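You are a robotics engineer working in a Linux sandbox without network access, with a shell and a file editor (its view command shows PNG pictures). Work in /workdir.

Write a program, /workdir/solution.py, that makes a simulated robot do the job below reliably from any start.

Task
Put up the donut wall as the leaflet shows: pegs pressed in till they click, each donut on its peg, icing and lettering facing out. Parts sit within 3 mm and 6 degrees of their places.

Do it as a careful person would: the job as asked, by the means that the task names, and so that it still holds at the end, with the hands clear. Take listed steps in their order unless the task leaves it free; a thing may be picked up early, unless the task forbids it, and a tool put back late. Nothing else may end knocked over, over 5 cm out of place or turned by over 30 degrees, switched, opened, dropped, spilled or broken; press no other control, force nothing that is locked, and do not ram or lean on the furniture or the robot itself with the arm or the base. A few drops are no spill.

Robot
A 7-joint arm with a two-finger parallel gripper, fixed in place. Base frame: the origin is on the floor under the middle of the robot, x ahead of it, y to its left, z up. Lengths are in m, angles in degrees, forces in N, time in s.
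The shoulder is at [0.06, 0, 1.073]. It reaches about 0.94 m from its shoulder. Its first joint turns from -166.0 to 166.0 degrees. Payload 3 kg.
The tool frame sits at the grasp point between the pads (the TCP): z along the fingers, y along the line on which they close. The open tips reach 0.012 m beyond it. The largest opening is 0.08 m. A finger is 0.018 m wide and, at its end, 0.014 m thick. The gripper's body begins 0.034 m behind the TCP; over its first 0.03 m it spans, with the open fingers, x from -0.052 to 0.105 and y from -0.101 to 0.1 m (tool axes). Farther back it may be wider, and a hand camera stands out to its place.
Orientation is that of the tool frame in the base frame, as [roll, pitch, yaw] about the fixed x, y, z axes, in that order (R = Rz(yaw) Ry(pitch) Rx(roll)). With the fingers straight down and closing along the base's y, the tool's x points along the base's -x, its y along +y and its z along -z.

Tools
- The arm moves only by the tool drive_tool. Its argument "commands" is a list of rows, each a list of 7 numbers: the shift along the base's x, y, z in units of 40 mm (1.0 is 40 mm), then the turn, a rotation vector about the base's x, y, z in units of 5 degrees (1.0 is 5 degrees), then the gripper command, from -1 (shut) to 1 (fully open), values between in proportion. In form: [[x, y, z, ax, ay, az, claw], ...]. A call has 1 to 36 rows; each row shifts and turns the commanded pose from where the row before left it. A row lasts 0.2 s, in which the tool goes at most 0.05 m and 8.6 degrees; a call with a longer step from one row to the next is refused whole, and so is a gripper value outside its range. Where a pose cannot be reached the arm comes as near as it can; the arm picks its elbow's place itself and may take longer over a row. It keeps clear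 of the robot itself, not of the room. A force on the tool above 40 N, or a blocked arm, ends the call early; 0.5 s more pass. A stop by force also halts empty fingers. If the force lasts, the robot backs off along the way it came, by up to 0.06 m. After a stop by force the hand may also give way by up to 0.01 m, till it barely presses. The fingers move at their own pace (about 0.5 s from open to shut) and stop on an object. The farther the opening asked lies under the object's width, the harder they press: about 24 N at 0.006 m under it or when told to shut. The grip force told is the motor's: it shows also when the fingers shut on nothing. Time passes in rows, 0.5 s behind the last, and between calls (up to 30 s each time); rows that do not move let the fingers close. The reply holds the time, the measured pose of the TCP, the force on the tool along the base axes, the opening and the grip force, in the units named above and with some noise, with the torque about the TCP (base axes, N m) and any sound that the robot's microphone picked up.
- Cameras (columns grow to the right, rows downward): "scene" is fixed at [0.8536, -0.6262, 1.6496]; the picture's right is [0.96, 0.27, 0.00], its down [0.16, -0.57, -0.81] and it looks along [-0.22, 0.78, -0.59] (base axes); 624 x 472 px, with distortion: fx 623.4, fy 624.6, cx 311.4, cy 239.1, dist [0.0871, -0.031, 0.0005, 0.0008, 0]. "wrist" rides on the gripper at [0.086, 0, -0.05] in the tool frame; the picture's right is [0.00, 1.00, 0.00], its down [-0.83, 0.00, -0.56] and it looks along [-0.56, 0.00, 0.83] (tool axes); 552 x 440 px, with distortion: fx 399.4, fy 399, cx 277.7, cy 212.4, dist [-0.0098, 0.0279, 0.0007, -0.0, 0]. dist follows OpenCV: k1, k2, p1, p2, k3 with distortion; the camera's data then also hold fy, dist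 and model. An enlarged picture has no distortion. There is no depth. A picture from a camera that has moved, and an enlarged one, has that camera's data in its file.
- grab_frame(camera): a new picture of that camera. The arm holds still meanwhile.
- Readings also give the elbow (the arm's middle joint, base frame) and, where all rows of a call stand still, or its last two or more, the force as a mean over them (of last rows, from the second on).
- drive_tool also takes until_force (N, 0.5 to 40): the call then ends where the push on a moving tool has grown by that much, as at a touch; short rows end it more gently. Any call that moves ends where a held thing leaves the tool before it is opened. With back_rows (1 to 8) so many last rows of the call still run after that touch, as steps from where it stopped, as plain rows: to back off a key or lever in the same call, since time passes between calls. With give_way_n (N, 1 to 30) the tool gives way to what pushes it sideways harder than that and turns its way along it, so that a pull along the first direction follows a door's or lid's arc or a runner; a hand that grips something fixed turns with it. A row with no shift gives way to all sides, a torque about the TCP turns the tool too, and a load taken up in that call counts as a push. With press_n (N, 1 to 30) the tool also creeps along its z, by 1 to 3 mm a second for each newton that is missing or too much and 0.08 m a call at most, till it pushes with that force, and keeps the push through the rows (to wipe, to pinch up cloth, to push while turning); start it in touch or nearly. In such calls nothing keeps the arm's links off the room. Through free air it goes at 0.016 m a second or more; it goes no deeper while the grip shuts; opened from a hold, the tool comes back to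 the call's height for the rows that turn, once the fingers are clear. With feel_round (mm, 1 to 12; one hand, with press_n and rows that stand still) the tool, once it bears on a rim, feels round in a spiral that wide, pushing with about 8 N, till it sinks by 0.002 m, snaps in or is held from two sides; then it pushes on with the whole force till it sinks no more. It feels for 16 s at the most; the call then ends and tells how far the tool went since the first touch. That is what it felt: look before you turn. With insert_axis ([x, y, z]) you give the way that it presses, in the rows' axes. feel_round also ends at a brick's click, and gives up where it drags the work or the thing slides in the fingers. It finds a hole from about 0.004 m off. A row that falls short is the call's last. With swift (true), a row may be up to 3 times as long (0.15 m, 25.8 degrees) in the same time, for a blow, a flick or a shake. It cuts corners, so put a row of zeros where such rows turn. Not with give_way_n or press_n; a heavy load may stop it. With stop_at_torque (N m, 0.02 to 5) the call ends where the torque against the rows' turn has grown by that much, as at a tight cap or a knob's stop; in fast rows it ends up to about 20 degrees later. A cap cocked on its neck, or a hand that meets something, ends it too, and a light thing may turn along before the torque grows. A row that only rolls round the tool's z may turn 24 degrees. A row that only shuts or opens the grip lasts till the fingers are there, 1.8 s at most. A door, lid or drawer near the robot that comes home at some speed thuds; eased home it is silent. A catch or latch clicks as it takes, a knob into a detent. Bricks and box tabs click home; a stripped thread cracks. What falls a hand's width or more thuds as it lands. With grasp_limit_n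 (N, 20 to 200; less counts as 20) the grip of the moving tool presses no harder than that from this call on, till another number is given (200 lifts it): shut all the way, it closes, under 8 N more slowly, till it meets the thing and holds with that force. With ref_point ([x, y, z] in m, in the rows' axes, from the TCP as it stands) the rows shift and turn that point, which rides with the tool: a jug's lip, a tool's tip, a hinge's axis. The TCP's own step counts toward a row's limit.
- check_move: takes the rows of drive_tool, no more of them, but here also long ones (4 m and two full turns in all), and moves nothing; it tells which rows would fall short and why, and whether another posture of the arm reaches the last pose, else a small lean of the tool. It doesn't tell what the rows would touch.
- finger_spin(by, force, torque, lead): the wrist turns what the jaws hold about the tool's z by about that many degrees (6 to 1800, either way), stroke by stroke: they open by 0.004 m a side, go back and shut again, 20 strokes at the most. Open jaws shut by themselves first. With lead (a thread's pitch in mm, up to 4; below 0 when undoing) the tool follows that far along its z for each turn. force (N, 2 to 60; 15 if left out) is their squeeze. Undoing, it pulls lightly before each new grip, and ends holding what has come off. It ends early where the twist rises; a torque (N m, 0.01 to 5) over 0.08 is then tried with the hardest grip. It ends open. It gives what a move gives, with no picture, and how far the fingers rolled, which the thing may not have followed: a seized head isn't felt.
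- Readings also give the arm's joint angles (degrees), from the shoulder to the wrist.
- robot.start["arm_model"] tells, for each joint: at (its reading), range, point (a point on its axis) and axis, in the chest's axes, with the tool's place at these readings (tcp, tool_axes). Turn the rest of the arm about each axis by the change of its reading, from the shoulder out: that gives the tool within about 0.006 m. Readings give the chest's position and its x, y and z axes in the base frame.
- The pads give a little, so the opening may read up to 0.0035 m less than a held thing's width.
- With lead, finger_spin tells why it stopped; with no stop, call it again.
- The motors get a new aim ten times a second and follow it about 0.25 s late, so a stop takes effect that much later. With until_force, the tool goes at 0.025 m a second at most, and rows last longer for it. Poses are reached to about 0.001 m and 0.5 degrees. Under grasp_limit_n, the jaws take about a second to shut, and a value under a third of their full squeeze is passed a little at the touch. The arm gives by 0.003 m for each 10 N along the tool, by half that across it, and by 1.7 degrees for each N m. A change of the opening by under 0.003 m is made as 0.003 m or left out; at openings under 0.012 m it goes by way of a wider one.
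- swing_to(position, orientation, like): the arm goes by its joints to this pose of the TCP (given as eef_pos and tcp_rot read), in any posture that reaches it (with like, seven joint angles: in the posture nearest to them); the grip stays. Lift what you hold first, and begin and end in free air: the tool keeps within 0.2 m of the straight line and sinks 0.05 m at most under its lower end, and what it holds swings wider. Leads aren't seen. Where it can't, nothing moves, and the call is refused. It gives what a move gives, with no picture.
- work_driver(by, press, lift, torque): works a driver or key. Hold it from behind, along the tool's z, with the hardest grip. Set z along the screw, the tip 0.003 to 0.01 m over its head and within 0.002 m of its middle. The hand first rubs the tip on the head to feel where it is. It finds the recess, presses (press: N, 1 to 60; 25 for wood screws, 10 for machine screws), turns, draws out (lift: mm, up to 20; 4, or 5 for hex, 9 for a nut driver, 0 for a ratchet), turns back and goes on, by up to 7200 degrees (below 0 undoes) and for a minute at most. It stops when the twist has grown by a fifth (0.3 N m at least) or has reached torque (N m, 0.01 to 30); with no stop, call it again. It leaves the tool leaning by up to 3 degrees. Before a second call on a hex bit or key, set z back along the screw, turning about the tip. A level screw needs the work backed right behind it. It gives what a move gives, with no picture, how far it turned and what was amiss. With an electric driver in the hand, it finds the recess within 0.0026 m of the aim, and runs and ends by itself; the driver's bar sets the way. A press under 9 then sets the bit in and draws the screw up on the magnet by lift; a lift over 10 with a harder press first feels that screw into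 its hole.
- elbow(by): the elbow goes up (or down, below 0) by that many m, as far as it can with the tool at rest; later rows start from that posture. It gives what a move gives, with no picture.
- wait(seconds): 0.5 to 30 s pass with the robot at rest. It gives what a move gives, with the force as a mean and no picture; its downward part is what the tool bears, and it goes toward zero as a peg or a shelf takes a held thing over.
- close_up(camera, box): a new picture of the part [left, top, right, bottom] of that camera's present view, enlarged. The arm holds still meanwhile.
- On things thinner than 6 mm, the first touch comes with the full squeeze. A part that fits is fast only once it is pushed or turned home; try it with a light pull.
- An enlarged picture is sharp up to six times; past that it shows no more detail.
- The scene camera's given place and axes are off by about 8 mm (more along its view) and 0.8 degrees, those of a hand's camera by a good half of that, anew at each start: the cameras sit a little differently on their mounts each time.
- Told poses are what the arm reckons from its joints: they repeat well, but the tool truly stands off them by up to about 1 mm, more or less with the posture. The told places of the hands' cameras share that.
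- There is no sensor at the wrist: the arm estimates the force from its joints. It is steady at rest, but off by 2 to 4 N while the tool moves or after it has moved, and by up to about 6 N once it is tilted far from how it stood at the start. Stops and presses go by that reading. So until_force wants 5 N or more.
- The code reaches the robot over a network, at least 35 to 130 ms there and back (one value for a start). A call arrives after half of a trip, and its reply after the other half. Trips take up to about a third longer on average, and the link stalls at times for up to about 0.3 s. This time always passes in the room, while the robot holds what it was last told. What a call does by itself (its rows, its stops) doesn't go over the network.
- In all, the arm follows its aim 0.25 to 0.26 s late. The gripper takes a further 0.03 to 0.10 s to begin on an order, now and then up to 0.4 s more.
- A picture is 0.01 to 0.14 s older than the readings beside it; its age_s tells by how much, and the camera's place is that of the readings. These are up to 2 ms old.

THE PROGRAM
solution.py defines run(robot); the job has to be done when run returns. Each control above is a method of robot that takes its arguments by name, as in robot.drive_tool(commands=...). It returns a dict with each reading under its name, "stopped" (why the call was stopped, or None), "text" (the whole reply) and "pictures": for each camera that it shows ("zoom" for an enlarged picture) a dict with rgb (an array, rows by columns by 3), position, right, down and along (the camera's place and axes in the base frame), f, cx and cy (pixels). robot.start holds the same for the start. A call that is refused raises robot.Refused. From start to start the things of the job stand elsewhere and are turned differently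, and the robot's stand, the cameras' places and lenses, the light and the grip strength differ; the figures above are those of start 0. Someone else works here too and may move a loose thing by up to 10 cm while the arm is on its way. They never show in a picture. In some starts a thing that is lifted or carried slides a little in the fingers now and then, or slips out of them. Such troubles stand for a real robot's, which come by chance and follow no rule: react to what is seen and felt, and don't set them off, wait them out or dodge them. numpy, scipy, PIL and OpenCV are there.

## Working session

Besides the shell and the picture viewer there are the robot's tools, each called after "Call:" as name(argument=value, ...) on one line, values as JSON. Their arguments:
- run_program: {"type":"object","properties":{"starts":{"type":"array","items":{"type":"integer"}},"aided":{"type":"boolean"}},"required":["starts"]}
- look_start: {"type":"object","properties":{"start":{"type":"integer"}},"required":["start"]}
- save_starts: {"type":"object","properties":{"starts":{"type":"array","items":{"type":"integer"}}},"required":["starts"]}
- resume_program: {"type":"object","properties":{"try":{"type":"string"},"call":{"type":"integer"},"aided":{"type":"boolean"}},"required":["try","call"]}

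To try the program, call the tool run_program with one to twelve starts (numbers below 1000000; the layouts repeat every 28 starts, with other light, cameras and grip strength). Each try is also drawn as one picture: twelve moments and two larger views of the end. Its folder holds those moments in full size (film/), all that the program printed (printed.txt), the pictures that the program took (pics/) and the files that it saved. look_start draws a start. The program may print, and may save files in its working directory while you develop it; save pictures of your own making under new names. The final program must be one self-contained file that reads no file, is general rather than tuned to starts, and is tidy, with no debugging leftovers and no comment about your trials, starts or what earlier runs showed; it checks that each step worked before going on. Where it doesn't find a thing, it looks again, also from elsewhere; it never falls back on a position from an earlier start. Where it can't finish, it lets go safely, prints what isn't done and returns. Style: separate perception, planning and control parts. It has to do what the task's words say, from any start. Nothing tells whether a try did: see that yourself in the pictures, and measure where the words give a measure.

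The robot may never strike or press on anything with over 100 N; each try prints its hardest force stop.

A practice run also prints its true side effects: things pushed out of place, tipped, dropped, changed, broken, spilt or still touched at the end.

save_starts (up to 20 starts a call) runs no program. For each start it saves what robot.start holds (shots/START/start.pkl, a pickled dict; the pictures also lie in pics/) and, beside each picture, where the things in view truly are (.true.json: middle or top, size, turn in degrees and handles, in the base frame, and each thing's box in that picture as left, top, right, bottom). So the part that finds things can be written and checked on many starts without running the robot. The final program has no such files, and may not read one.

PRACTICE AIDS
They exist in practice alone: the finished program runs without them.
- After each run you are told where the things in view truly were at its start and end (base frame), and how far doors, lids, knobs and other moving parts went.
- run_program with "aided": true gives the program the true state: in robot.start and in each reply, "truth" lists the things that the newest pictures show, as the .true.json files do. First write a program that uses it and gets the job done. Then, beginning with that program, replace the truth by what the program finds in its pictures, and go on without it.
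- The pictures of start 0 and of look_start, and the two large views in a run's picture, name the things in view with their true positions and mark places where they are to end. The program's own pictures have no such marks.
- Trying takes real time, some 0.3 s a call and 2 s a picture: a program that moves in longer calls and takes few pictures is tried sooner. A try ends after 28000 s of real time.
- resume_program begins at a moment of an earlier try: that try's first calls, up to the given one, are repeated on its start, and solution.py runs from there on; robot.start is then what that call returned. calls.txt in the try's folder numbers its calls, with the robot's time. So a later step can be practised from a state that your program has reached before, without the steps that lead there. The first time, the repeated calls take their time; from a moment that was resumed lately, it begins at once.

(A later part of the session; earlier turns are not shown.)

```bash
cd /workdir && cat src/d3_job.py
```

```text
# ------------------------------------------------------------------------------------------------
# Control: the job
# ------------------------------------------------------------------------------------------------
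WALL = ("board", "foot")


class Job(Bench):
    """The leaflet's steps. Each raises Trouble if it did not work, and can then be tried again."""

    def __init__(self, robot):
        super().__init__(robot)
        self.foot = self.board = self.sign = self.peg_holder = None
        self.standing_pegs, self.pegs_lost = [], 0
        self.board_up = self.sign_up = self.sign_handled = False
        self.pegs_in, self.donuts_on = set(), set()
        self.corners_tried, self.hole_offsets, self.flaws = [], [], []

    @property
    def seat(self):
        """Where the board stands in the foot."""
        return self.foot @ shift(SLOT_X, 0, FOOT[2] - SLOT[2])

    @property
    def ahead(self):
        return heading(self.foot[:, 0])

    # The foot ------------------------------------------------------------------------------------
    def find_the_foot(self):
        arm = self.arm
        arm.move(shift(0, 0, max(1.15 - place(arm.tool)[2], 0)) @ arm.tool)
        for azimuth, distance in [*itertools.product((40, 5, 65, -20, 22), (0.62, 0.76)),
                                  *itertools.product((40, 5, 75, -25, 105, -55), (0.48,))]:
            target = SHOULDER * (1, 1, 0) + distance * bearing(azimuth) + TABLE_Z * Z
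            picture = self.view(target, [azimuth], [74, 66], 0.58, but=["foot"])
            foot = picture and find_foot(picture)
            if foot is not None:
                self.note_foot(foot)
                if self.table is None:
                    self.table, arm.gain = self.foot, white_balance([picture], foot)
                    self.room.furnish(self.table)
                return
        raise Missing("the marble foot was not found")

    def note_foot(self, foot):
        self.foot = standing(*place(foot)[:2], heading(foot[:, 0]))
        self.room.things["foot"] = [Box.on(self.foot, FOOT)]

    def calibrate_camera(self):
        pictures = []
        for azimuths, elevations, distance, roll in CALIBRATION_VIEWS:
            options = [Option(0.2 * (i + j) + 0.01 * abs(twist),
                              [viewpoint(carry(self.foot, FOOT[2] * Z), self.ahead + azimuth, elevation, distance,
                                         roll + twist)])
                       for i, azimuth in enumerate(azimuths) for j, elevation in enumerate(elevations)
                       for twist in either_way(30)]
            if self.begin([option for option in options if self.room.hand_gap(option.tools, 0.08)[0] > 0.02]):
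                pictures.append(self.look(but=["foot"]))
        foot, mount, support = calibrate(pictures, self.foot) if len(pictures) > 2 else (None, None, 0)
        if support < 0.75:
            self.find_the_foot()
            raise Trouble("the camera could not be calibrated on the foot")
        self.arm.mount, self.arm.gain = mount, white_balance(pictures, foot)
        self.note_foot(foot)

    # The board -----------------------------------------------------------------------------------
    def find_the_board(self):
        for picture in self.survey(["left"], but=["board", "board holder"]):
            board = find_board(picture)
            if board is not None:
                self.note_board(board)
                self.room.expect_unseen(0.06)
                return
        raise Missing("the board was not found")

    def note_board(self, board):
        self.board = board
        self.room.things["board"] = board_boxes(board)
        if apart(board, self.seat)[0] > 0.05:
            self.room.things["board holder"] = [Box.on(board @ shift(0, 0, -0.008), BOARD_HOLDER)]

    def see_board(self):
        """Measures the board from close by, wherever it stands."""
        picture = self.view(carry(self.board, 0.12 * Z), heading(self.board[:, 0]) + np.array(either_way(25, 45)),
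                            (50, 60), 0.36, but=[*WALL, "board holder"])
        if picture and apart(self.board, self.seat)[0] < 0.05:
            board = fit_wall(picture, [self.seat], range(len(HOLES)), (), 0.8)
            board = fit_board(picture, self.board) if board is None else board
        else:
            board = picture and find_board(picture)
        if board is None:
            self.find_the_board()
            raise Trouble("the board is not where it was")
        self.note_board(board)

    def board_ways(self, hold):
        """The options for bringing the board so held into the slot, by either corner."""
        return [Option(0, [self.seat @ shift(0, 0, 0.03) @ corner_first(side)[0] @ hold, self.seat @ hold], side)
                for side in (1, -1)]

    def take_board(self):
        arm, later = self.arm, self.room.supposing(board=[])
        option = self.begin(grasps(self.room, self.board, BOARD_HOLDS, 0.05, 0.06, 0.05),
                            lambda option: later.choose(self.board_ways(option.hold), option.joints))
        if not option:
            raise Trouble("the board is out of reach")
        self.look()  # DEV
        self.pinch(option.tools[1], 0.05, BOARD[0], board_boxes(self.board), upright=True)
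        hold = inverse(self.board) @ arm.tool
        self.room.things["board"] = []
        arm.move(shift(0, 0, 0.05) @ arm.aim, speed=0.08)
        if arm.opening < (BOARD[0] + TAB[0]) / 2:
            raise Trouble("the board has slid down in the fingers")
        return hold

    def slot_board(self, hold, side):
        """Lowers the held board into the slot. Returns how far above its seat it comes to bear."""
        arm = self.arm
        stages = [self.seat @ stage @ hold for stage in corner_first(side)]
        if all(arm.toward(stage, 0.02, until_force=14) for stage in stages):
            if arm.toward(shift(0, 0, -0.008) @ self.seat @ hold, 0.02, until_force=8):
                return np.inf
        print("board miss", (place(inverse(self.seat) @ arm.tool @ inverse(hold)) * 1000).round(1))  # DEV
        return place(inverse(self.seat) @ arm.tool @ inverse(hold))[2]

    def board_seated(self):
        way, twist = difference(np.eye(4), inverse(self.seat) @ self.board)
        print("board seen", (way * 1000).round(1), twist.round(1))  # DEV
        return np.linalg.norm(way[:2]) < 0.008 and way[2] < 0.004 and abs(twist[0]) < 1.2

    def put_up_board(self):
        arm = self.arm
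        self.note_board(self.board)
        self.see_board()
        if not self.board_seated():
            hold = self.take_board()
            option = self.begin([way._replace(cost=5 * self.corners_tried.count(way.hold))
                                 for way in self.board_ways(hold)])
            if not option:
                raise Trouble("the slot is out of reach")
            if not shows_foot(self.look(but=["foot"]), self.foot):
                self.put_back()
                self.note_board(self.board)
                self.find_the_foot()
                self.calibrate_camera()
                raise Trouble("the foot is not where it was")
            self.corners_tried.append(option.hold)
            if self.slot_board(hold, option.hold) > 0.01:
                arm.move(shift(0, 0, 0.05) @ arm.tool, speed=0.08)
                raise Trouble("the board did not go into the slot")
            self.note_board(arm.tool @ inverse(hold))
            self.let_go(0.05, 0.06)
            self.see_board()
            if not self.board_seated():
                raise Trouble("the board is not down in the slot")
        self.board_up = True
        self.note_wall(self.seat)

    # The wall as it stands -----------------------------------------------------------------------
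    def note_wall(self, board):
        """Takes over how the seated board leans, and enters what is on it."""
        self.board = self.seat @ turn(Y, np.clip(lean_of(board), -ROCK, ROCK))
        self.room.things.update({
            "board": board_boxes(self.board),
            "hung sign": [Box.on(self.board @ shift(0, 0, BOARD[2]), SIGN)] * self.sign_up,
            "hung pegs": [peg_box(on_wall(self.board, index)) for index in self.pegs_in],
            "hung donuts": [box for index in self.donuts_on for box in donut_boxes(donut_place(self.board, index))]})

    def see_wall(self, picture):
        """The board's pose as this picture has it."""
        board = fit_wall(picture, [self.seat, self.board], set(range(len(HOLES))) - self.pegs_in,
                         self.pegs_in - self.donuts_on)
        if board is None:
            raise Trouble("the board is not where it was")
        print("wall", (place(inverse(self.seat) @ board) * 1000).round(1), difference(np.eye(4), inverse(self.seat) @ board)[1].round(1))  # DEV
        self.note_wall(board)
        return board

    def wall_views(self, sides):
        """Pictures of the wall from the front and so far to the sides, in all of which the board is at self.board."""
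        pictures, boards = [], []
        for side in sides:
            picture = self.view(carry(self.seat, (-0.02, 0, 0.135)), self.ahead + side + np.array(either_way(10, 20)),
                                (45, 53, 61), 0.32, but=[*WALL, "hung sign", "hung donuts"])
            if picture:
                boards.append(self.see_wall(picture.behind(self.room.boxes_of("hung sign", "hung donuts"))))
                pictures.append(picture)
        if not pictures:
            raise Trouble("found no view of the wall")
        self.note_wall(self.seat @ turn(Y, np.mean([lean_of(board) for board in boards])))
        return [aligned(picture, board, self.board) for picture, board in zip(pictures, boards)]

    def for_the_hand(self, board):
        """Where the hand finds the board that the camera shows at this pose, going by the pegs that went in."""
        return board @ shift(0, *np.median(self.hole_offsets + [(0, 0.0012)], 0))

    # The sign ------------------------------------------------------------------------------------
    def find_standing_sign(self, everywhere):
        """The sign that stands on the table, facing as it does, or None."""
        surveys = self.survey(["left", "behind", "front"], everywhere=everywhere)
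        for sign in itertools.chain([self.sign], map(find_sign, surveys)):
            if sign is None or not self.on_table(sign):
                continue
            self.note_sign(sign)
            across = heading(sign[:, 0]) + (180 if sign[:2, 0] @ (place(sign) - SHOULDER)[:2] < 0 else 0)
            for sides in ([0, 180, 30, -30, 150, -150], [180, 45, -45, 135, -135]):
                picture = self.view(carry(sign, 0.02 * Z), across + np.array(sides), (55, 65, 42), 0.22)
                for close in (find_sign(picture), fit_sign(picture, sign)) if picture else ():
                    facing = None if close is None else lettering(picture, close)
                    if facing is not None:
                        return facing
        return None

    def find_fallen_sign(self):
        """The sign, however it lies, or None."""
        first = [] if self.sign is None else [carry(self.sign, SIGN[2] / 2 * Z)]
        for sign, pictures in self.find_fallen(sign_shape(), self.survey(["behind", "left", "front"]), [], first):
            for read in (lettering, slotted):
                readings = [] if sign is None else [read(picture, sign) for picture in pictures]
                sign = next((told for told in readings if told is not None), None)
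            if sign is not None:
                self.note_sign(sign)
                with contextlib.suppress(Missing):
                    self.find_the_pegs()
                return sign
        return None

    def find_the_sign(self):
        sign = None if self.sign_handled else self.find_standing_sign(everywhere=True)
        self.note_sign(self.find_fallen_sign() if sign is None else sign)
        if self.sign is None:
            raise Missing("the sign was not found")

    def note_sign(self, sign):
        self.sign = sign
        self.room.things["sign"] = [] if sign is None else [Box.on(sign, SIGN)]

    def sign_way(self, hold):
        tools = [self.seat @ shift(0, 0, BOARD[2] + rise) @ hold for rise in (0.04, 0)]
        clear = box_gaps(np.array(tools), HAND_BOXES + finger_boxes(0.05), [Box.on(self.seat, BOARD)]).min() > 0.004
        return [Option(0, tools)] * bool(clear)

    def sign_grasp(self, room, sign):
        """The grasp that takes the sign from this pose straight to its tab, or None."""
        holds = SIGN_HOLDS if sign[2, 2] > 0.9 else [(cost, hold) for cost, hold in SIGN_END_HOLDS
                                                     if abs(hold[0, 1]) > 0.99 and hold[2, 3] > SIGN[2] / 2]
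        options = grasps(room.supposing(sign=[Box.on(sign, SIGN)]), sign, holds, 0.05, 0.06, 0.05)
        return room.choose(options, self.arm.joints,
                           lambda option: room.choose(self.sign_way(option.hold), option.joints))

    def take_sign(self, option, width):
        """Returns the hold in which the sign ends up."""
        arm, up = self.arm, np.abs(self.sign[2, :3]).round(1)
        arm.travel(option.joints)
        picture = self.look()
        sign = fit_sign(picture, self.sign, np.r_[0.003 * (1 - up), up], 0.005)
        if sign is None and not lies_there(picture, sign_shape(), self.sign):
            raise Trouble("the sign is not where it was")
        tool = (self.sign if sign is None else sign) @ option.hold
        sign, self.sign_handled = tool @ inverse(pinched(option.hold)), True
        self.pinch(tool, width, between_fingers(SIGN, option.hold), [Box.on(sign, SIGN)], upright=sign[2, 2] > 0.9)
        hold = inverse(sign) @ arm.tool
        self.room.things["sign"] = []
        arm.move(shift(0, 0, 0.05) @ arm.aim, speed=0.1)
        return hold

    def fetch_sign(self):
        """Brings the sign to a handier spot. One that has fallen is stood on end, to be taken upright from there."""
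        upright, table = self.sign[2, 2] > 0.9, self.see_table()
        later = self.room.supposing(board=board_boxes(self.seat), sign=[])
        for width, back in ((0.075, 0.06), (0.07, 0.05), (0.062, 0.04)):
            options = grasps(self.room, self.sign, SIGN_FETCHES if upright else SIGN_END_HOLDS, width, back, 0.05)
            option, spot = self.plan_move(table, options,
                                          lambda hold: (np.eye(4) if upright else on_end(hold), pinched(hold)),
                                          lambda sign: [Box.on(sign, SIGN)], lambda sign: self.sign_grasp(later, sign))
            if option:
                self.take_sign(option, width)
                self.put_down(spot)
                self.note_sign(spot.hold)
                self.sign_handled = not upright
                return
        raise Trouble("the sign is out of reach")

    def ready_sign(self):
        """Fetches the sign beforehand if the board, once it is up, would be in the way."""
< truncated lines 287-496 >
...     return measured
        return None

    def short_of(self, colour):
        """Whether more donuts of this colour have yet to be hung than are known to lie with their icing up."""
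        return (sum(face == colour for face, _ in self.loose_donuts)
                + sum(ICINGS[index] == colour for index in self.donuts_on)
                < ICINGS.count(colour))

    def donut_search(self, colour, everywhere, known):
        """Wide pictures, for as long as a donut of this colour is missing. Keeps the others' boxes in `known`."""
        surveys = self.survey(["right", "front"], everywhere=everywhere)
        while self.short_of(colour) and (picture := next(surveys, None)):
            self.see_donuts(picture)
            known[:] = self.room.boxes_of("hung pegs", "hung donuts") + [
                box for face, donut in self.loose_donuts if face != "dough" for box in donut_boxes(donut)]
            if self.short_of(colour):
                yield picture

    def fallen_donut(self, colour):
        """A missing donut of this colour, however it lies, and a picture of it; or None."""
        known = []
        list(self.donut_search(colour, False, known))
        for donut, close in self.find_fallen(donut_shape(colour), self.donut_search(colour, True, known), known):
            if donut[2, 2] < 0.8 or face_of(close[0], donut) in (colour, None):
                return donut, close[0]
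        return None

    def find_a_donut(self, colour):
        """A fallen donut comes first, since it would be in the way of the others."""
        for find in (self.fallen_donut, self.flat_donut) * 2:
            if found := find(colour):
                return found
        raise Missing(f"no {colour} donut was found")

    def without(self, donut):
        """The room as it will be once this donut is taken."""
        return self.room.supposing(donuts=[box for _, other in self.other_donuts(donut) for box in donut_boxes(other)])

    def donut_grasps(self, donut, picture, holds):
        """Grasps of the donut; those that bring a fingertip down on the slate cost more."""
        options = []
        for option in grasps(self.without(donut), donut, holds, 0.07, 0.06, 0.06):
            tips = carry(option.tools[1], grid([-0.011, 0, 0.011], [-0.052, -0.04, -0.03, 0.03, 0.04, 0.052], [0.012]))
            low = tips[:, 2].min() < TABLE_Z + 0.008
            options.append(option._replace(cost=option.cost + 12 * low * slate_share(picture, tips)))
        return options

    def clasp(self, donut, tool, width):
        """Takes gentle hold of a donut. Returns a function that tells the hold from a picture, or None if it cannot."""
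        arm = self.arm
        self.descend(tool, width)
        for opening, enough in ((0.0503, 0.8), (0.049, 0.4)):
            arm.grip(0.058, 20)
            arm.grip(opening, 20)
            squeezes = []
            for _ in range(4):
                arm.rest(0.5)
                squeezes.append(arm.squeeze)
            print("clasp", arm.opening, squeezes)  # DEV
            if np.mean(squeezes[1:]) > enough:
                break
        else:
            self.let_go(width, 0.06)
            raise Trouble("the fingers missed the donut")
        hold, first = upright_hold(inverse(donut) @ arm.tool), arm.look()

        def hold_in(picture):
            motion = slid(first, picture, hold)
            return None if motion is None else inverse(motion) @ hold

        self.hold(donut_boxes(donut), lambda: arm.feels_something() or hold_in(arm.look()) is not None)
        return hold_in

    def take_donut(self, colour, donut, option):
        arm = self.arm
        arm.travel(option.joints)
        self.mishaps.append(donut)
        picture = self.look()
        if not lies_there(picture, donut_shape(colour), donut):
            self.see_donuts(picture)
            raise Trouble("the donut is not where it was")
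        hold_in = self.clasp(donut, option.tools[1], 0.07)
        self.note_donuts(self.other_donuts(donut))
        arm.move(shift(0, 0, 0.06) @ arm.aim, speed=0.1)
        return hold_in

    def lay_out_donut(self, colour, donut, picture):
        """Takes a donut that cannot be hung as it lies, and lays it on a free spot with the icing up."""
        table = self.see_table()
        options = [option._replace(cost=option.cost + laying(upright_hold(option.hold))[0])
                   for option in self.donut_grasps(donut, picture, TURNING_HOLDS)]
        option, spot = self.plan_move(table, options, lambda hold: (laying(upright_hold(hold))[1], upright_hold(hold)),
                                      lambda rest: donut_boxes(shift(place(rest))))
        if not option:
            self.mishaps.append(donut)
            raise Trouble("found no way to lay the donut out")
        print("lay out", option.cost, upright_hold(option.hold)[2], laying(upright_hold(option.hold))[1][2])  # DEV
        self.take_donut(colour, donut, option)
        self.put_down(spot)
        self.see_donuts(next(self.close_views(place(spot.hold), 0.3), None) or self.look())

    def donut_way(self, room, index, hold):
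        tools = [on_wall(self.board, index, out) @ upright_hold(hold) for out in (0.085, DONUT_STANDOFF)]
        return [Option(0, tools)] if room.hand_gap(tools, 0.064, but=["hung donuts"]).min() > 0.002 else []

    def allowing_for(self, peg, hold, slid_hold):
        """The hold to go by once the donut has slid: its shift, and as much of its turn as the hand has room for."""
        twist = difference(inverse(hold), inverse(slid_hold))[1]
        holds = [inverse(nudge([*place(inverse(slid_hold)), *share * twist]) @ pose(hold[:3, :3].T))
                 for share in (1, 0.7, 0.4, 0)]
        gaps = self.room.hand_gap([peg @ shift(0, 0, DONUT_STANDOFF) @ other for other in holds], 0.055,
                                  but=["hung donuts"])
        return holds[np.argmax(np.minimum(gaps, 0.002))]

    def release_donut(self, peg, hold, hold_in):
        """Brings the held donut, which is round the peg or before it, to its place, and lets go of it there."""
        arm = self.arm
        arm.load = arm.load._replace(present=None)
        with contextlib.suppress(Trouble):
            for _ in range(2):
                arm.arrive(peg @ shift(0, 0, DONUT_STANDOFF) @ hold, 0.04, place(inverse(hold)))
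                now = hold_in(arm.look())
                if now is None or apart(inverse(now), inverse(hold))[0] < 0.001:
                    break
                hold = self.allowing_for(peg, hold, now)
        self.let_go(0.064, 0.08)

    def hang_donut(self, index):
        arm, colour = self.arm, ICINGS[index]
        donut, picture = self.find_a_donut(colour)
        icing_up = donut[2, 2] > 0.6 and face_of(picture, donut) == colour
        options = self.donut_grasps(donut, picture, DONUT_HOLDS) if icing_up else []
        room = self.without(donut)
        option = room.choose(options, arm.joints,
                             lambda option: room.choose(self.donut_way(room, index, option.hold), option.joints))
        if not option:
            self.lay_out_donut(colour, donut, picture)
            raise Trouble("the donut had to be laid out first")
        hold_in = self.take_donut(colour, donut, option)
        if not self.begin(self.donut_way(self.room, index, option.hold)):
            raise Trouble("the peg is out of reach")
        picture = self.look(but=[*WALL, "load"])
        hold = hold_in(picture)
        if hold is None:
            if arm.load.present():
                raise Trouble("the donut has slid too far in the fingers")
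            arm.load = Load()
            raise Dropped("the donut has left the fingers")
        picture = picture.behind([box.moved(picture.tool) for box in arm.load.boxes])
        board = self.see_wall(picture)
        peg = on_wall(self.for_the_hand(board), index)
        hold = self.allowing_for(peg, upright_hold(option.hold), hold)
        arm.arrive(peg @ shift(0, 0, 0.058) @ hold, point=place(inverse(hold)))
        self.release_donut(peg, hold, hold_in)
        if face_of(self.look(but=WALL), donut_place(board, index)) != colour:
            if fit_hung_donut(self.wall_views([-30, 30]), self.board, index) is None:
                raise Dropped("the donut did not stay on its peg")
        self.donuts_on.add(index)
        self.note_wall(self.board)

    # Truing up -----------------------------------------------------------------------------------
    def move_donut(self, index, donut):
        """Takes hold of a hung donut again and brings it to its place."""
        room = self.room.supposing(**{"hung donuts": [box for other in self.donuts_on - {index}
                                                      for box in donut_boxes(donut_place(self.board, other))]})
        holds = [(cost + 3 * shallow, hold) for shallow in (0, 1)
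                 for cost, hold in round_holds(0.004 + 0.003 * shallow, either_way(12, 24))
                 if hold[1, 1] < -0.999]
        offset = inverse(on_wall(self.board, index)) @ donut
        offset = pose(turn(X, difference(np.eye(4), offset)[1][0])[:3, :3], (-DONUT_SAG, 0, offset[2, 3]))
        option = self.begin(grasps(room, on_wall(self.board, index) @ offset, holds, 0.066, 0.07, 0))
        if not option:
            raise Trouble("the hung donut is out of reach")
        peg = on_wall(self.for_the_hand(self.see_wall(self.look(but=WALL))), index)
        hold_in = self.clasp(peg @ offset, peg @ offset @ option.hold, 0.066)
        self.arm.load = Load()
        self.arm.arrive(peg @ shift(DONUT_SAG, 0, 0) @ offset @ option.hold, 0.02)
        self.release_donut(peg, option.hold, hold_in)

    def right_board(self):
        """Pushes the board back by the end of its top middle peg; let go, it settles upright in the slot."""
        arm = self.arm
        tools = [[on_wall(self.for_the_hand(self.seat), 1, PEG_BODY + 0.012 + out) @ downward((0, 0, 0), 0)
                  @ turn(Y, tilt)
                  for out in (0.05, 0.014, -0.002)] for tilt in either_way(15)]
        option = self.begin([Option(rank, way) for rank, way in enumerate(tools)])
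        if not option:
            raise Trouble("the board is out of reach")
        arm.grip(0)
        arm.arrive(option.tools[1])
        arm.toward(option.tools[2], 0.01, until_force=9)
        arm.press(6, self.foot[:3, 0])
        arm.move(option.tools[0], speed=0.05)
        arm.grip(0.05)

    def inspect(self, allowed):
        """Measures the wall and notes its flaws. Returns the donuts that are further off than allowed."""
        pictures, astray, self.flaws = self.wall_views([-30, 30, 0]), {}, []
        if self.sign_up and self.sign_error(pictures) is None:
            self.flaws.append("the sign is not seen on its tab")
        for index in sorted(self.donuts_on):
            donut = fit_hung_donut(pictures, self.board, index)
            if donut is None:
                print("donut", index, "not seen")  # DEV
                if all(face_of(picture, donut_place(self.board, index)) != ICINGS[index] for picture in pictures):
                    self.donuts_on.remove(index)
                continue
            way, twist = difference(np.eye(4), inverse(donut_place(self.board, index)) @ donut)
            print("donut", index, (way * 1000).round(1), twist.round(1))  # DEV
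            if abs(way[2]) > allowed or abs(twist[0]) > 3.5:
                astray[index] = donut
            if abs(way[2]) > 0.003 or abs(twist[0]) > 6:
                self.flaws.append(f"donut {index + 1} is off its place")
        print("lean", round(lean_of(self.board), 2))  # DEV
        self.note_wall(self.board)
        return astray

    # The whole -----------------------------------------------------------------------------------
    def attempt(self, step, *arguments, tries=6):
        """Tries a step till it works. Returns whether it did."""
        while tries > 0:
            try:
                step(*arguments)
                return True
            except (Trouble, ArithmeticError, LookupError, ValueError, cv2.error) as trouble:
                print(f"{step.__name__.replace('_', ' ')}: {trouble}")
                if not isinstance(trouble, Trouble): import traceback; print("FAIL", traceback.format_exc())  # DEV
                tries -= 3 if isinstance(trouble, Missing) else 1
                if isinstance(trouble, Dropped):
                    self.arm.rest(2)
                    self.arm.robot.grab_frame(camera="scene")  # DEV
                    self.look()  # DEV
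            if self.arm.load.boxes:
                with contextlib.suppress(Trouble):
                    self.put_back()
        return False

    def hang_donuts(self, count):
        """Hangs the donuts that are missing on the first so many pegs, and trues up all that hang."""
        for allowed in (0.0014, 0.0019, 0.0024, 1):
            for index in sorted((self.pegs_in & set(range(count))) - self.donuts_on):
                self.attempt(self.hang_donut, index, tries=9)
            hung = len(self.donuts_on)
            astray = self.inspect(allowed)
            if allowed == 1 or not astray and len(self.donuts_on) == hung:
                break
            for index, donut in astray.items():
                self.attempt(self.move_donut, index, donut, tries=1)
        if lean_of(self.board) < -0.65 and 1 in self.pegs_in:
            self.attempt(self.right_board, tries=2)
            self.inspect(1)

    def do(self):
        if not all(self.attempt(step) for step in (self.find_the_foot, self.find_the_board, self.calibrate_camera)):
            return
        self.attempt(self.ready_sign, tries=3)
        if not self.attempt(self.put_up_board):
            return
        self.attempt(self.put_up_sign, tries=9)
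        for _ in HOLES:
            self.attempt(self.press_peg, tries=9)
        for count in (3, 6):
            self.attempt(self.hang_donuts, count, tries=2)

    def stand_clear(self):
        """Sets down whatever is still held, and takes the hand away from it."""
        with contextlib.suppress(Trouble):
            if self.arm.load.boxes:
                self.put_back()
        with contextlib.suppress(Trouble):
            self.arm.get_clear()

    def undone(self):
        """What is missing from the wall, or amiss on it."""
        holes = range(len(HOLES))
        return (["the board is not in the foot"] * (not self.board_up)
                + ["the sign is not on its tab"] * (not self.sign_up)
                + [f"peg {index + 1} is not in" for index in holes if index not in self.pegs_in]
                + [f"donut {index + 1} ({ICINGS[index]}) is not hung" for index in holes if index not in self.donuts_on]
                + self.flaws)


def run(robot):
    job = Job(robot)
    try:
        job.do()
    finally:
        job.stand_clear()
        print("Not done: " + "; ".join(job.undone()) if job.undone() else "The donut wall is up.")
```

```bash
cd /workdir && sed -n 285,500p src/d3_job.py
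```

```text
    def ready_sign(self):
        """Fetches the sign beforehand if the board, once it is up, would be in the way."""
        self.note_sign(self.find_fallen_sign() if self.sign_handled else self.find_standing_sign(everywhere=False))
        if self.sign is not None and not self.sign_grasp(self.room.supposing(board=board_boxes(self.seat)), self.sign):
            self.fetch_sign()

    def sign_error(self, pictures):
        """How far the sign is off its place on the tab, or None if it is not there."""
        home = self.board @ shift(0, 0, BOARD[2])
        sign = fit_hung_sign(pictures, home)
        print("sign seen", sign is not None and [part.round(4) for part in difference(np.eye(4), inverse(home) @ sign)])  # DEV
        return None if sign is None else apart(sign, home)

    def put_up_sign(self):
        arm = self.arm
        self.find_the_sign()
        option = self.sign_grasp(self.room, self.sign)
        if not option:
            self.fetch_sign()
            raise Trouble("the sign had to be set down anew first")
        hold = self.take_sign(option, 0.05)
        option = self.begin(self.sign_way(hold))
        if not option:
            raise Trouble("the tab is out of reach")
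        seated = option.tools[1]
        arm.arrive(shift(0, 0, TAB[2] + 0.005) @ seated)
        arm.toward(shift(0, 0, -0.004) @ seated, 0.02, until_force=7)
        for feel in (3, 6):
            print("sign miss", (difference(seated, arm.tool)[0] * 1000).round(1))  # DEV
            if difference(seated, arm.tool)[0][2] > 0.006:
                arm.press(8, -Z, feel)
        if difference(seated, arm.tool)[0][2] > 0.008:
            arm.move(shift(0, 0, 0.03) @ arm.tool, speed=0.05)
            raise Trouble("the sign did not go onto the tab")
        self.sign_up = True
        self.note_sign(None)
        self.note_wall(self.board)
        self.let_go(0.05, 0.06)
        self.sign_error(self.wall_views([0]))

    # The pegs ------------------------------------------------------------------------------------
    def find_the_pegs(self):
        for holder in itertools.chain([self.peg_holder], map(find_peg_holder, self.survey(["left", "front"]))):
            if holder is None or not self.on_table(holder):
                continue
            for picture in itertools.islice(self.close_views(carry(holder, 0.03 * Z), 0.25), 2):
                close = find_peg_holder(picture)
                if close is not None:
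                    seats = [close @ shift(seat) for seat in PEG_SEATS]
                    self.peg_holder = close
                    self.note_pegs([seat for seat in seats if shows_peg(picture, seat) is not False])
                    self.room.expect_unseen(0.022)
                    return
        raise Missing("the pegs were not found")

    def note_pegs(self, pegs):
        self.standing_pegs = pegs
        self.room.things["pegs"] = [Box.on(self.peg_holder, PEG_HOLDER)] + [peg_box(peg) for peg in pegs]

    def peg_ways(self, hold):
        """The ways for a peg so held into a free hole, rolled as the hand needs; best with the camera on top."""
        options = []
        for rank, index in enumerate(index for index in PEG_ORDER if index not in self.pegs_in):
            for roll in range(0, 360, 15):
                rolled = turn(Z, roll) @ upright_hold(hold)
                tools = [on_wall(self.seat, index, out) @ rolled for out in (0.06, 0)]
                tools.append(tools[1] @ shift(0, 0, -0.06))
                gap = self.room.hand_gap(tools, 0.03).min()
                if gap > 0.003:
                    options.append(Option(rank + 25 * (0.15 - place(rolled @ CAMERA)[0]) + 0.02 * min(roll, 360 - roll)
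                                          + 200 * max(0.008 - gap, 0), tools, (index, rolled)))
        return options

    def grip_peg(self, peg, hold, width=0.03):
        """Takes and lifts the peg. Returns the hold."""
        arm = self.arm
        self.pinch(peg @ hold, width, between_fingers(PEG_SIZE, hold), [peg_box(peg)])
        hold = inverse(peg) @ arm.tool
        arm.move(shift(0, 0, 0.02) @ arm.aim, speed=0.04)
        arm.move(shift(0, 0, 0.055) @ arm.aim)
        return hold

    def take_standing_peg(self, pegs):
        """Returns the hold, and the pegs that are left. Till they are noted again, none counts as known."""
        options, everyone = [], self.standing_pegs
        for peg in pegs:
            rank = 8 * carry(inverse(self.foot), place(peg))[1] + 3 * self.mishaps_at(peg)
            options += [option._replace(cost=option.cost + rank, hold=(peg, option.hold))
                        for option in grasps(self.room, peg, PEG_HOLDS, 0.03, 0.055, 0.03)]
        option = self.begin(options)
        self.standing_pegs = []
        if not option:
            self.mishaps += pegs
            raise Trouble("no peg is within reach")
        guess, hold = option.hold
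        self.mishaps.append(guess)
        peg = fit_peg(self.look(), guess, 0.003, 0)
        if peg is None:
            raise Trouble("the peg is not where it was")
        hold, others = self.grip_peg(peg, hold), [other for other in everyone if other is not guess]
        self.note_pegs(others)
        self.standing_pegs = []
        return hold, others

    def fallen_peg_grasp(self, peg):
        """The grasp that takes a peg from this pose straight to a hole, or None."""
        room = self.room.supposing(fallen=[peg_box(peg)])
        return room.choose_first(grasps(room, peg, PEG_HOLDS + LYING_PEG_HOLDS, 0.03, 0.055, 0.03), self.arm.joints,
                                 lambda option: self.room.choose(self.peg_ways(option.hold), option.joints))[0]

    def take_fallen_peg(self, others):
        """Takes a peg that is none of these, and returns the hold. One that lies awkwardly is only moved."""
        self.note_pegs(others)
        self.standing_pegs = []
        known = self.room.boxes_of("hung pegs", "hung donuts", "donuts") + [peg_box(other) for other in others]
        for peg, _ in self.find_fallen(peg_shape(), self.survey(["front", "left"]), known):
            peg = peg @ turn(Z, heading(-peg[2]))
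            option, spot = self.fallen_peg_grasp(peg), None
            if not option:
                option, spot = self.plan_move(self.see_table(), grasps(self.room, peg, PEG_FETCHES, 0.066, 0.055, 0.03),
                                              on_its_side, lambda rest: [peg_box(rest)], self.fallen_peg_grasp)
            if option:
                self.arm.travel(option.joints)
                if not lies_there(self.look(), peg_shape(), peg):
                    raise Trouble("the peg is not where it was")
                hold = self.grip_peg(peg, option.hold, 0.066 if spot else 0.03)
                if not spot:
                    return hold
                self.put_down(spot)
                raise Trouble("the peg had to be set down anew first")
        self.pegs_lost = len(HOLES) - len(self.pegs_in) - len(others)
        raise Missing("no peg was found within reach")

    def push_home(self, hole, hold, feel):
        """Presses the held peg into the hole. Returns whether it is fast; if not, it is out again."""
        arm, axis = self.arm, -hole[:3, 2]
        near, touching = (hole @ shift(0, 0, PEG_TENON + gap) @ hold for gap in (0.008, 0))
        arm.arrive(near, point=place(inverse(hold)))
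        arm.clicked = False
        arm.toward(touching, 0.02, until_force=8)
        arm.press(8, axis, feel)
        for newtons in (10, 13):
            if not arm.clicked:
                arm.press(newtons, axis)
        print("peg", arm.clicked, (place(inverse(hole) @ arm.tool @ inverse(hold)) * 1000).round(1))  # DEV
        if arm.clicked:
            return True
        home = carry(inverse(hole), place(arm.tool @ inverse(hold)))[2] < 0
        if home:
            arm.toward(shift(-0.004 * axis) @ arm.tool, 0.02)
        return not arm.toward(near, 0.02, until_force=6 if home else 14) and home

    def take_peg(self):
        """Returns the hold, and the pegs left in the holder. A fallen peg comes first, since it may be in the way."""
        if not self.standing_pegs:
            self.find_the_pegs()
        pegs = [peg for peg in self.standing_pegs if self.mishaps_at(peg) < 3]
        if pegs and len(pegs) + len(self.pegs_in) + self.pegs_lost >= len(HOLES):
            return self.take_standing_peg(pegs)
        return self.take_fallen_peg(pegs), pegs

    def press_peg(self):
        arm = self.arm
        hold, others = self.take_peg()
        option = self.begin(self.peg_ways(hold))
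        if not option:
            raise Trouble("no hole is within reach")
        index, hold = option.hold
        for feel in (3, 5, 7):
            picture = self.look(but=[*WALL, "load"])
            board = self.see_wall(picture.behind([box.moved(picture.tool) for box in arm.load.boxes]))
            hole = pose(on_wall(self.seat @ turn(Y, ROCK / 2), index)[:3, :3],
                        place(on_wall(self.for_the_hand(board), index)))
            if self.push_home(hole, hold, feel):
                break
            arm.move(option.tools[0])
        else:
            raise Trouble("the peg did not click in")
        self.hole_offsets.append(carry(inverse(board), place(arm.tool @ inverse(hold)))[1:] - HOLES[index])
        self.pegs_in.add(index)
        self.note_pegs(others)
        self.note_wall(self.board)
        arm.toward(shift(0.002 * hole[:3, 2]) @ arm.tool, 0.02)
        self.let_go(0.03, 0.06)

    # The donuts ----------------------------------------------------------------------------------
    def measure_donut(self, face, guess):
        """The loose donut as two close pictures show it, and one of the pictures; or None if it is not there."""
        pictures = []
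        for picture in self.close_views(place(guess), 0.16, (48, 58, 38, 68)):
            near = [donut for other, donut in self.see_donuts(picture) if other == face
                    and apart(donut, guess)[0] < 0.02]
            if near:
                pictures, guess = pictures + [picture], near[0]
            if len(pictures) == 2 or len(self.other_donuts(guess)) == len(self.loose_donuts):
                break
        donut, support = best_donut(pictures, guess, face) if pictures else (guess, 0)
        print("measured", face, place(donut), np.degrees(np.arccos(donut[2, 2])).round(), len(pictures), round(support, 2))  # DEV
        if support > 0.45:
            donut = along_axis(Z if donut[2, 2] > np.cos(np.radians(4.5)) else donut[:3, 2], place(donut))
            return above_table(donut, donut_shape(face)), pictures[0]
        self.note_donuts(self.other_donuts(guess))
        return None

    def flat_donut(self, colour):
        """The handiest of the known donuts that lie with this icing up, as measure_donut gives it."""
        for _ in range(4):
            known = sorted((donut for face, donut in self.loose_donuts if face == colour),
                           key=lambda donut: apart(donut, shift(SHOULDER))[0] + self.mishaps_at(donut))
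            measured = known and self.measure_donut(colour, known[0])
            if measured:
                return measured
        return None

    def short_of(self, colour):
        """Whether more donuts of this colour have yet to be hung than are known to lie with their icing up."""
```

```bash
cd /workdir && cat src/d1_arm.py src/d2_bench.py
```

```text
# ------------------------------------------------------------------------------------------------
# Control: the arm
# ------------------------------------------------------------------------------------------------
class Dropped(Trouble):
    """The held thing has left the fingers."""


# What the hand carries: its boxes and the direction to keep up, in the tool frame; a check that it
# is still there; and the tool's pose at which it was taken.
Load = collections.namedtuple("Load", "boxes up present origin", defaults=((), None, None, None))


class Arm:
    """Moves the robot and keeps track of its commanded pose, its grip and what it has heard."""

    def __init__(self, robot, room):
        self.robot, self.room = robot, room
        self.reading = robot.start
        self.aim = self.tool
        self.width, self.load = 0.08, Load()
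        self.mount, self.gain = np.eye(4), np.ones(3)
        self.clicked = False
        self.random = np.random.default_rng(0)

    @property
    def tool(self):
        rotation = Rotation.from_euler("xyz", self.reading["tcp_rot"], degrees=True)
        return pose(rotation.as_matrix(), self.reading["eef_pos"])

    @property
    def joints(self):
        return np.radians(self.reading["joint angles"])

    @property
    def opening(self):
        return self.reading["opening"]

    @property
    def squeeze(self):
        return self.reading["grip_force"]

    @property
    def alarmed(self):
        """Whether the last call was cut short since the grip went slack."""
        return "left the tool" in (self.reading["stopped"] or "")

    def _note(self, reading):
        self.reading = reading
        self.clicked |= any("heard" in line and ("snap" in line or "click" in line)
                            for line in reading["text"].splitlines())
        if reading["stopped"]:
            self.aim = self.tool
        slack = self.alarmed or self.opening < 0.005 or self.squeeze < 0.4
        if self.load.present and slack and not self.load.present():
            self.load = Load()
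            raise Dropped("it slipped out of the fingers")

    def _drive(self, steps, **options):
        """Runs rows of (shift, rotation vector). Returns whether all of them ran."""
        claw = float(np.clip(self.width / 0.04 - 1, -1, 1))
        rows = [[*map(float, way / 0.04), *map(float, twist / 5), claw] for way, twist in steps]
        for first in range(0, len(rows), 36):
            try:
                reading = self.robot.drive_tool(commands=rows[first:first + 36], **options)
            except self.robot.Refused as refusal:
                self.aim = self.tool
                raise Trouble(f"a move was refused: {refusal}") from refusal
            self._note(reading)
            if self.reading["stopped"]:
                return False
        return True

    def toward(self, goal, speed=0.15, **options):
        """Moves the commanded pose in a straight line to the goal. Returns whether it got there."""
        for _ in range(4):
            way, twist = difference(self.aim, goal)
            rows = max(np.linalg.norm(way) / (0.2 * speed), np.linalg.norm(twist) / min(7.0, 60 * speed))
            shares = np.ones(1 + int(rows)) if rows < 2 else np.r_[0.3, 0.7, np.ones(int(rows)), 0.6, 0.2]
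            self.aim = goal
            if self._drive([(way * share, twist * share) for share in shares / shares.sum()], **options):
                return True
            if not self.alarmed:
                break
        return False

    def move(self, goal, speed=0.15):
        """A move through free air, which has to arrive."""
        self.toward(goal, speed)
        distance, angle = apart(self.tool, goal)
        if distance > 0.008 or angle > 4:
            self.aim = self.tool
            raise Trouble("the arm did not get to where it was sent")

    def arrive(self, goal, speed=0.08, point=(0, 0, 0)):
        """A move through free air that brings this point of the tool exactly to its place."""
        self.move(goal, speed)
        for _ in range(2):
            miss = carry(goal, point) - carry(self.tool, point)
            if np.linalg.norm(miss) < 0.0007:
                break
            self.toward(shift(0.7 * miss) @ self.aim, speed)
        if apart(self.aim, self.tool)[0] > 0.002:
            self.aim = self.tool

    def press(self, newtons, axis, feel=None):
        """Pushes along the axis, if asked feeling round for a hole first."""
        options = {"feel_round": feel} if feel else {}
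        self._drive([(np.zeros(3), np.zeros(3))] * 10, press_n=newtons, insert_axis=list(map(float, axis)), **options)
        self.aim = self.tool

    def grip(self, width, newtons=200):
        self.width = width
        self._drive([(np.zeros(3), np.zeros(3))], grasp_limit_n=newtons)

    def feels_something(self):
        """Whether the fingers, which are not shut, still press on anything."""
        return any(self.robot.wait(seconds=0.5)["grip_force"] > 0.45 for _ in range(3))

    def rest(self, seconds):
        self._note(self.robot.wait(seconds=seconds))

    def _swing(self, joints, splits=2):
        tool = forward(joints)[0]
        with warnings.catch_warnings():
            warnings.simplefilter("ignore")
            angles = Rotation.from_matrix(tool[:3, :3]).as_euler("xyz", degrees=True)
        try:
            reading = self.robot.swing_to(position=place(tool).tolist(), orientation=angles.tolist(),
                                          like=np.degrees(joints).tolist())
        except self.robot.Refused:
            halfway = (self.joints + joints) / 2
            return splits > 0 and self._swing(halfway, splits - 1) and self._swing(joints, splits - 1)
        self.aim = tool
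        self._note(reading)
        return not reading["stopped"]

    def get_clear(self):
        """Draws the hand back along its fingers, or lifts it, if it is close to something."""
        tools = [self.tool, self.tool @ shift(0, 0, -0.06), shift(0, 0, 0.06) @ self.tool]
        here, back, up = self.room.hand_gap(tools, self.opening, self.load.boxes, but=["unseen"])
        if here < 0.008 and max(back, up) > here:
            self.toward(tools[1] if back > min(up, 0.008) else tools[2], 0.05, until_force=15)

    def travel(self, goal):
        """Goes to a posture by a route that keeps clear of the room, and a load low over the table."""
        for margin, detour in ((0.035, 0.03), (0.025, 0.07), (0.025, 0.15), (0.025, 9), (0.015, 9), (0.015, 9)):
            held = self.opening, self.load.boxes, self.load.up
            route = self.room.route(self.joints, goal, held, margin, detour if self.load.boxes else 9, self.random)
            if route is None:
                self.get_clear()
                continue
            stops = [self.joints]
            for node in route:
                stops += list(np.linspace(stops[-1], node, 2 + int(joint_distance(stops[-1], node) / 1.3))[1:])
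            if all(self._swing(stop) for stop in stops[1:]):
                return
        raise Trouble("found no way for the arm")

    def look(self):
        return Picture(self.robot.grab_frame(camera="wrist")["pictures"]["wrist"], self.mount, self.gain, self.opening)


# ------------------------------------------------------------------------------------------------
# Control: looking and handling
# ------------------------------------------------------------------------------------------------
SURVEY = {"left": (-0.05, 0.30), "right": (-0.08, -0.27), "front": (-0.15, 0.0), "behind": (0.12, 0.16),
          "far left": (-0.08, 0.46), "far right": (-0.15, -0.40)}
SCREENS = ("foot", "board", "board holder", "leaflet", "letters", "hung sign", "hung donuts", "load")


class Bench:
    """The table and what is known to be on it; finds things, takes them and puts them down."""

    def __init__(self, robot):
        self.room = Room()
        self.arm = Arm(robot, self.room)
        self.table = None
        self.loose_donuts, self.mishaps = [], []

    def look(self, but=()):
        """A picture in which the big things that are known, but for those named, count as hiding the view."""
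        picture = self.arm.look()
        things = {**self.room.things, "load": [box.moved(picture.tool) for box in self.arm.load.boxes]}
        return picture.behind([box for name in SCREENS if name not in but for box in things.get(name, [])], 0.003)

    def begin(self, options, sequel=lambda option: option):
        """Goes to the beginning of the best option, and returns that option or None."""
        option = self.room.choose(options, self.arm.joints, sequel)
        if option:
            self.arm.travel(option.joints)
        return option

    def view(self, target, azimuths, elevations, distance, but=()):
        """A picture of the target from the handiest of these directions, or None."""
        for further in (0, 0.06, 0.14):
            if self.begin(views(self.room, target, azimuths, elevations, distance + further)):
                return self.look(but)
        return None

    def close_views(self, target, distance, elevations=(62, 72, 50), but=()):
        """Pictures of the target, each from another side."""
        azimuths = heading(target - SHOULDER) + np.array([-45, 45, -20, 20, 0, -70, 70, -100, 100, -135, 135, 180])
        for _ in range(3):
            picture = len(azimuths) and self.view(target, azimuths, elevations, distance, but)
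            if not picture:
                return
            yield picture
            askew = np.abs(np.sin(np.radians(azimuths - heading(target - picture.eye))))
            azimuths = azimuths[np.argsort(-askew)][:np.sum(askew > 0.6)]

    def survey(self, first, but=(), everywhere=True):
        """Wide pictures of the table: of the parts named first, then of the others, then from other sides."""
        names = list(first) + [name for name in SURVEY if name not in first and everywhere]
        for side, distance in ((0, 0.52), (50, 0.42))[:1 + everywhere]:
            for name in names:
                target = carry(self.table, (*SURVEY[name], 0))
                azimuths = heading(target - SHOULDER) + np.array([side, -side, side + 25, -side - 25])
                picture = self.view(target, azimuths, (78, 70, 62, 54), distance, but)
                if picture:
                    yield picture

    def note_donuts(self, donuts):
        self.loose_donuts = donuts
        self.room.things["donuts"] = [box for _, donut in donuts for box in donut_boxes(donut)]

    def see_donuts(self, picture):
        """Takes in the loose donuts that the picture shows, and forgets those that it shows to be gone."""
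        def gone(face, donut):
            return (picture.shows(carry(donut, grid([-0.03, 0.03], [-0.03, 0.03], [0]))).all()
                    and picture.looks_down_on(place(donut)) and face_of(picture, donut) != face)

        seen = [item for item in find_donuts(picture, [donut for _, donut in self.loose_donuts])
                if self.on_table(item[1])]
        self.note_donuts(seen + [(face, donut) for face, donut in self.loose_donuts
                                 if all(apart(donut, other)[0] > 0.035 for _, other in seen) and not gone(face, donut)])
        return seen

    def other_donuts(self, donut):
        return [(face, other) for face, other in self.loose_donuts if apart(other, donut)[0] > 0.033]

    def find_fallen(self, shape, pictures, known, first=()):
        """Follows up these spots, then the shape's paints in wide pictures. Gives each find with its close pictures."""
        size, tried = 2 * np.abs(np.concatenate(list(shape.surfaces.values()))).max(), []
        foot, = self.room.things["foot"]
        seen = (spot for picture in pictures for spot in patches(picture, shape, known, foot)[:4])
        for spot in itertools.chain(first, seen):
            if self.on_table(shift(spot)) and all(np.linalg.norm(spot - other) > 0.035 for other in tried):
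                tried.append(spot)
                self.room.things["fallen"] = [Box.on(shift(spot - 0.015 * Z), [size + 0.02] * 3)]
                close = list(self.close_views(spot, 0.11 + 1.3 * size, (58, 68, 48)))
                self.room.things["fallen"] = []
                thing = locate(close, shape, spot, known) if len(close) > 1 else None
                if thing is not None:
                    self.see_donuts(close[0])
                    yield thing, close

    def on_table(self, thing):
        return self.room.inside(place(thing)) > -0.015

    def mishaps_at(self, thing):
        """How often something went wrong at the place of this thing."""
        return sum(apart(thing, other)[0] < 0.02 for other in self.mishaps)

    def descend(self, tool, width):
        """Brings the open fingers round a thing; raises if they meet something on the way."""
        arm = self.arm
        arm.width = width
        self.room.grasps_tried.append(tool)
        arm.move(tool @ shift(0, 0, -0.03))
        before = arm.reading["force"][2]
        arm.toward(tool, 0.05, until_force=8)
        if apart(arm.tool, tool)[0] > 0.003 and arm.reading["stopped"]:
            arm.move(arm.tool @ shift(0, 0, -0.04))
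            raise Trouble("the fingers met something")
        bears = arm.reading["force"][2] > before + 4.5
        arm.arrive(shift(0, 0, max(place(arm.tool)[2] - place(tool)[2], 0) + 0.0015) @ tool if bears else tool)

    def hold(self, boxes, present, upright=False):
        """Notes that the things in these boxes are now in the hand."""
        back = inverse(self.arm.tool)
        up = back[:3, 2] if upright else None
        self.arm.load = Load([box.moved(back) for box in boxes], up, present, self.arm.tool)

    def pinch(self, tool, width, thickness, boxes, upright=False):
        """Takes hold of a rigid thing of this thickness."""
        arm = self.arm
        self.descend(tool, width)
        arm.grip(0)
        if abs(arm.opening - thickness) > 0.004:
            self.let_go(width, 0.06)
            raise Trouble("the fingers missed their hold")
        self.hold(boxes, lambda: arm.opening > 0.005, upright)

    def let_go(self, width, back):
        """Opens the fingers and draws the hand back along them."""
        self.arm.load = Load()
        self.arm.grip(width)
        self.arm.move(self.arm.aim @ shift(0, 0, -back))

    def set_down(self, tool):
        """Lowers the held thing from above this pose of the tool till it stands, and lets go of it."""
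        self.arm.toward(shift(0, 0, -0.002) @ tool, 0.05, until_force=6)
        self.let_go(min(self.arm.opening + 0.022, 0.08), 0.06)

    def put_back(self):
        """Returns the held thing to where it was taken; failing that, sets it down where it is."""
        arm, origin = self.arm, self.arm.load.origin
        try:
            if np.linalg.norm((place(arm.tool) - place(origin))[:2]) > 0.003:
                option = self.begin([Option(cost, [shift(0, 0, rise) @ origin, origin])
                                     for cost, rise in ((0, 0.08), (2, 0.05))])
                if option:
                    arm.arrive(shift(0, 0, -0.005) @ option.tools[0])
        finally:
            if arm.load.boxes:
                self.set_down(shift(0, 0, (place(origin) - place(arm.tool))[2]) @ arm.tool)

    def see_table(self):
        """A wide picture of the table before the foot."""
        picture = next(self.survey(["front"]), None)
        if not picture:
            raise Trouble("found no view of the table")
        self.see_donuts(picture)
        return picture

    def plan_move(self, table, options, resting, boxes, sequel=lambda thing: True):
        """One of these grasps, and a place that is free in the picture and from which the sequel is possible; or Nones.

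        `resting` turns a grasp's hold into the thing's pose over a spot and the hold in which it is let go there.
        """
        clearance, room, places = clearance_in(table), self.room.supposing(unseen=[], sign=[]), {}

        def place_for(option):
            rest, hold = resting(option.hold)
            key = (rest @ hold).round(3).tobytes(), rest.round(3).tobytes()
            if key not in places:
                spots = [spot._replace(hold=spot.hold @ rest)
                         for spot in free_places(room, clearance, rest @ hold, boxes(rest))]
                places[key] = room.choose_first(spots, option.joints, lambda spot: sequel(spot.hold))[0]
            return places[key]

        return self.room.choose_first(options, self.arm.joints, place_for)

    def put_down(self, option):
        """Sets the held thing down in one of the free places."""
        self.arm.travel(option.joints)
        self.arm.move(shift(0, 0, 0.025) @ option.tools[1])
        self.set_down(option.tools[1])
```

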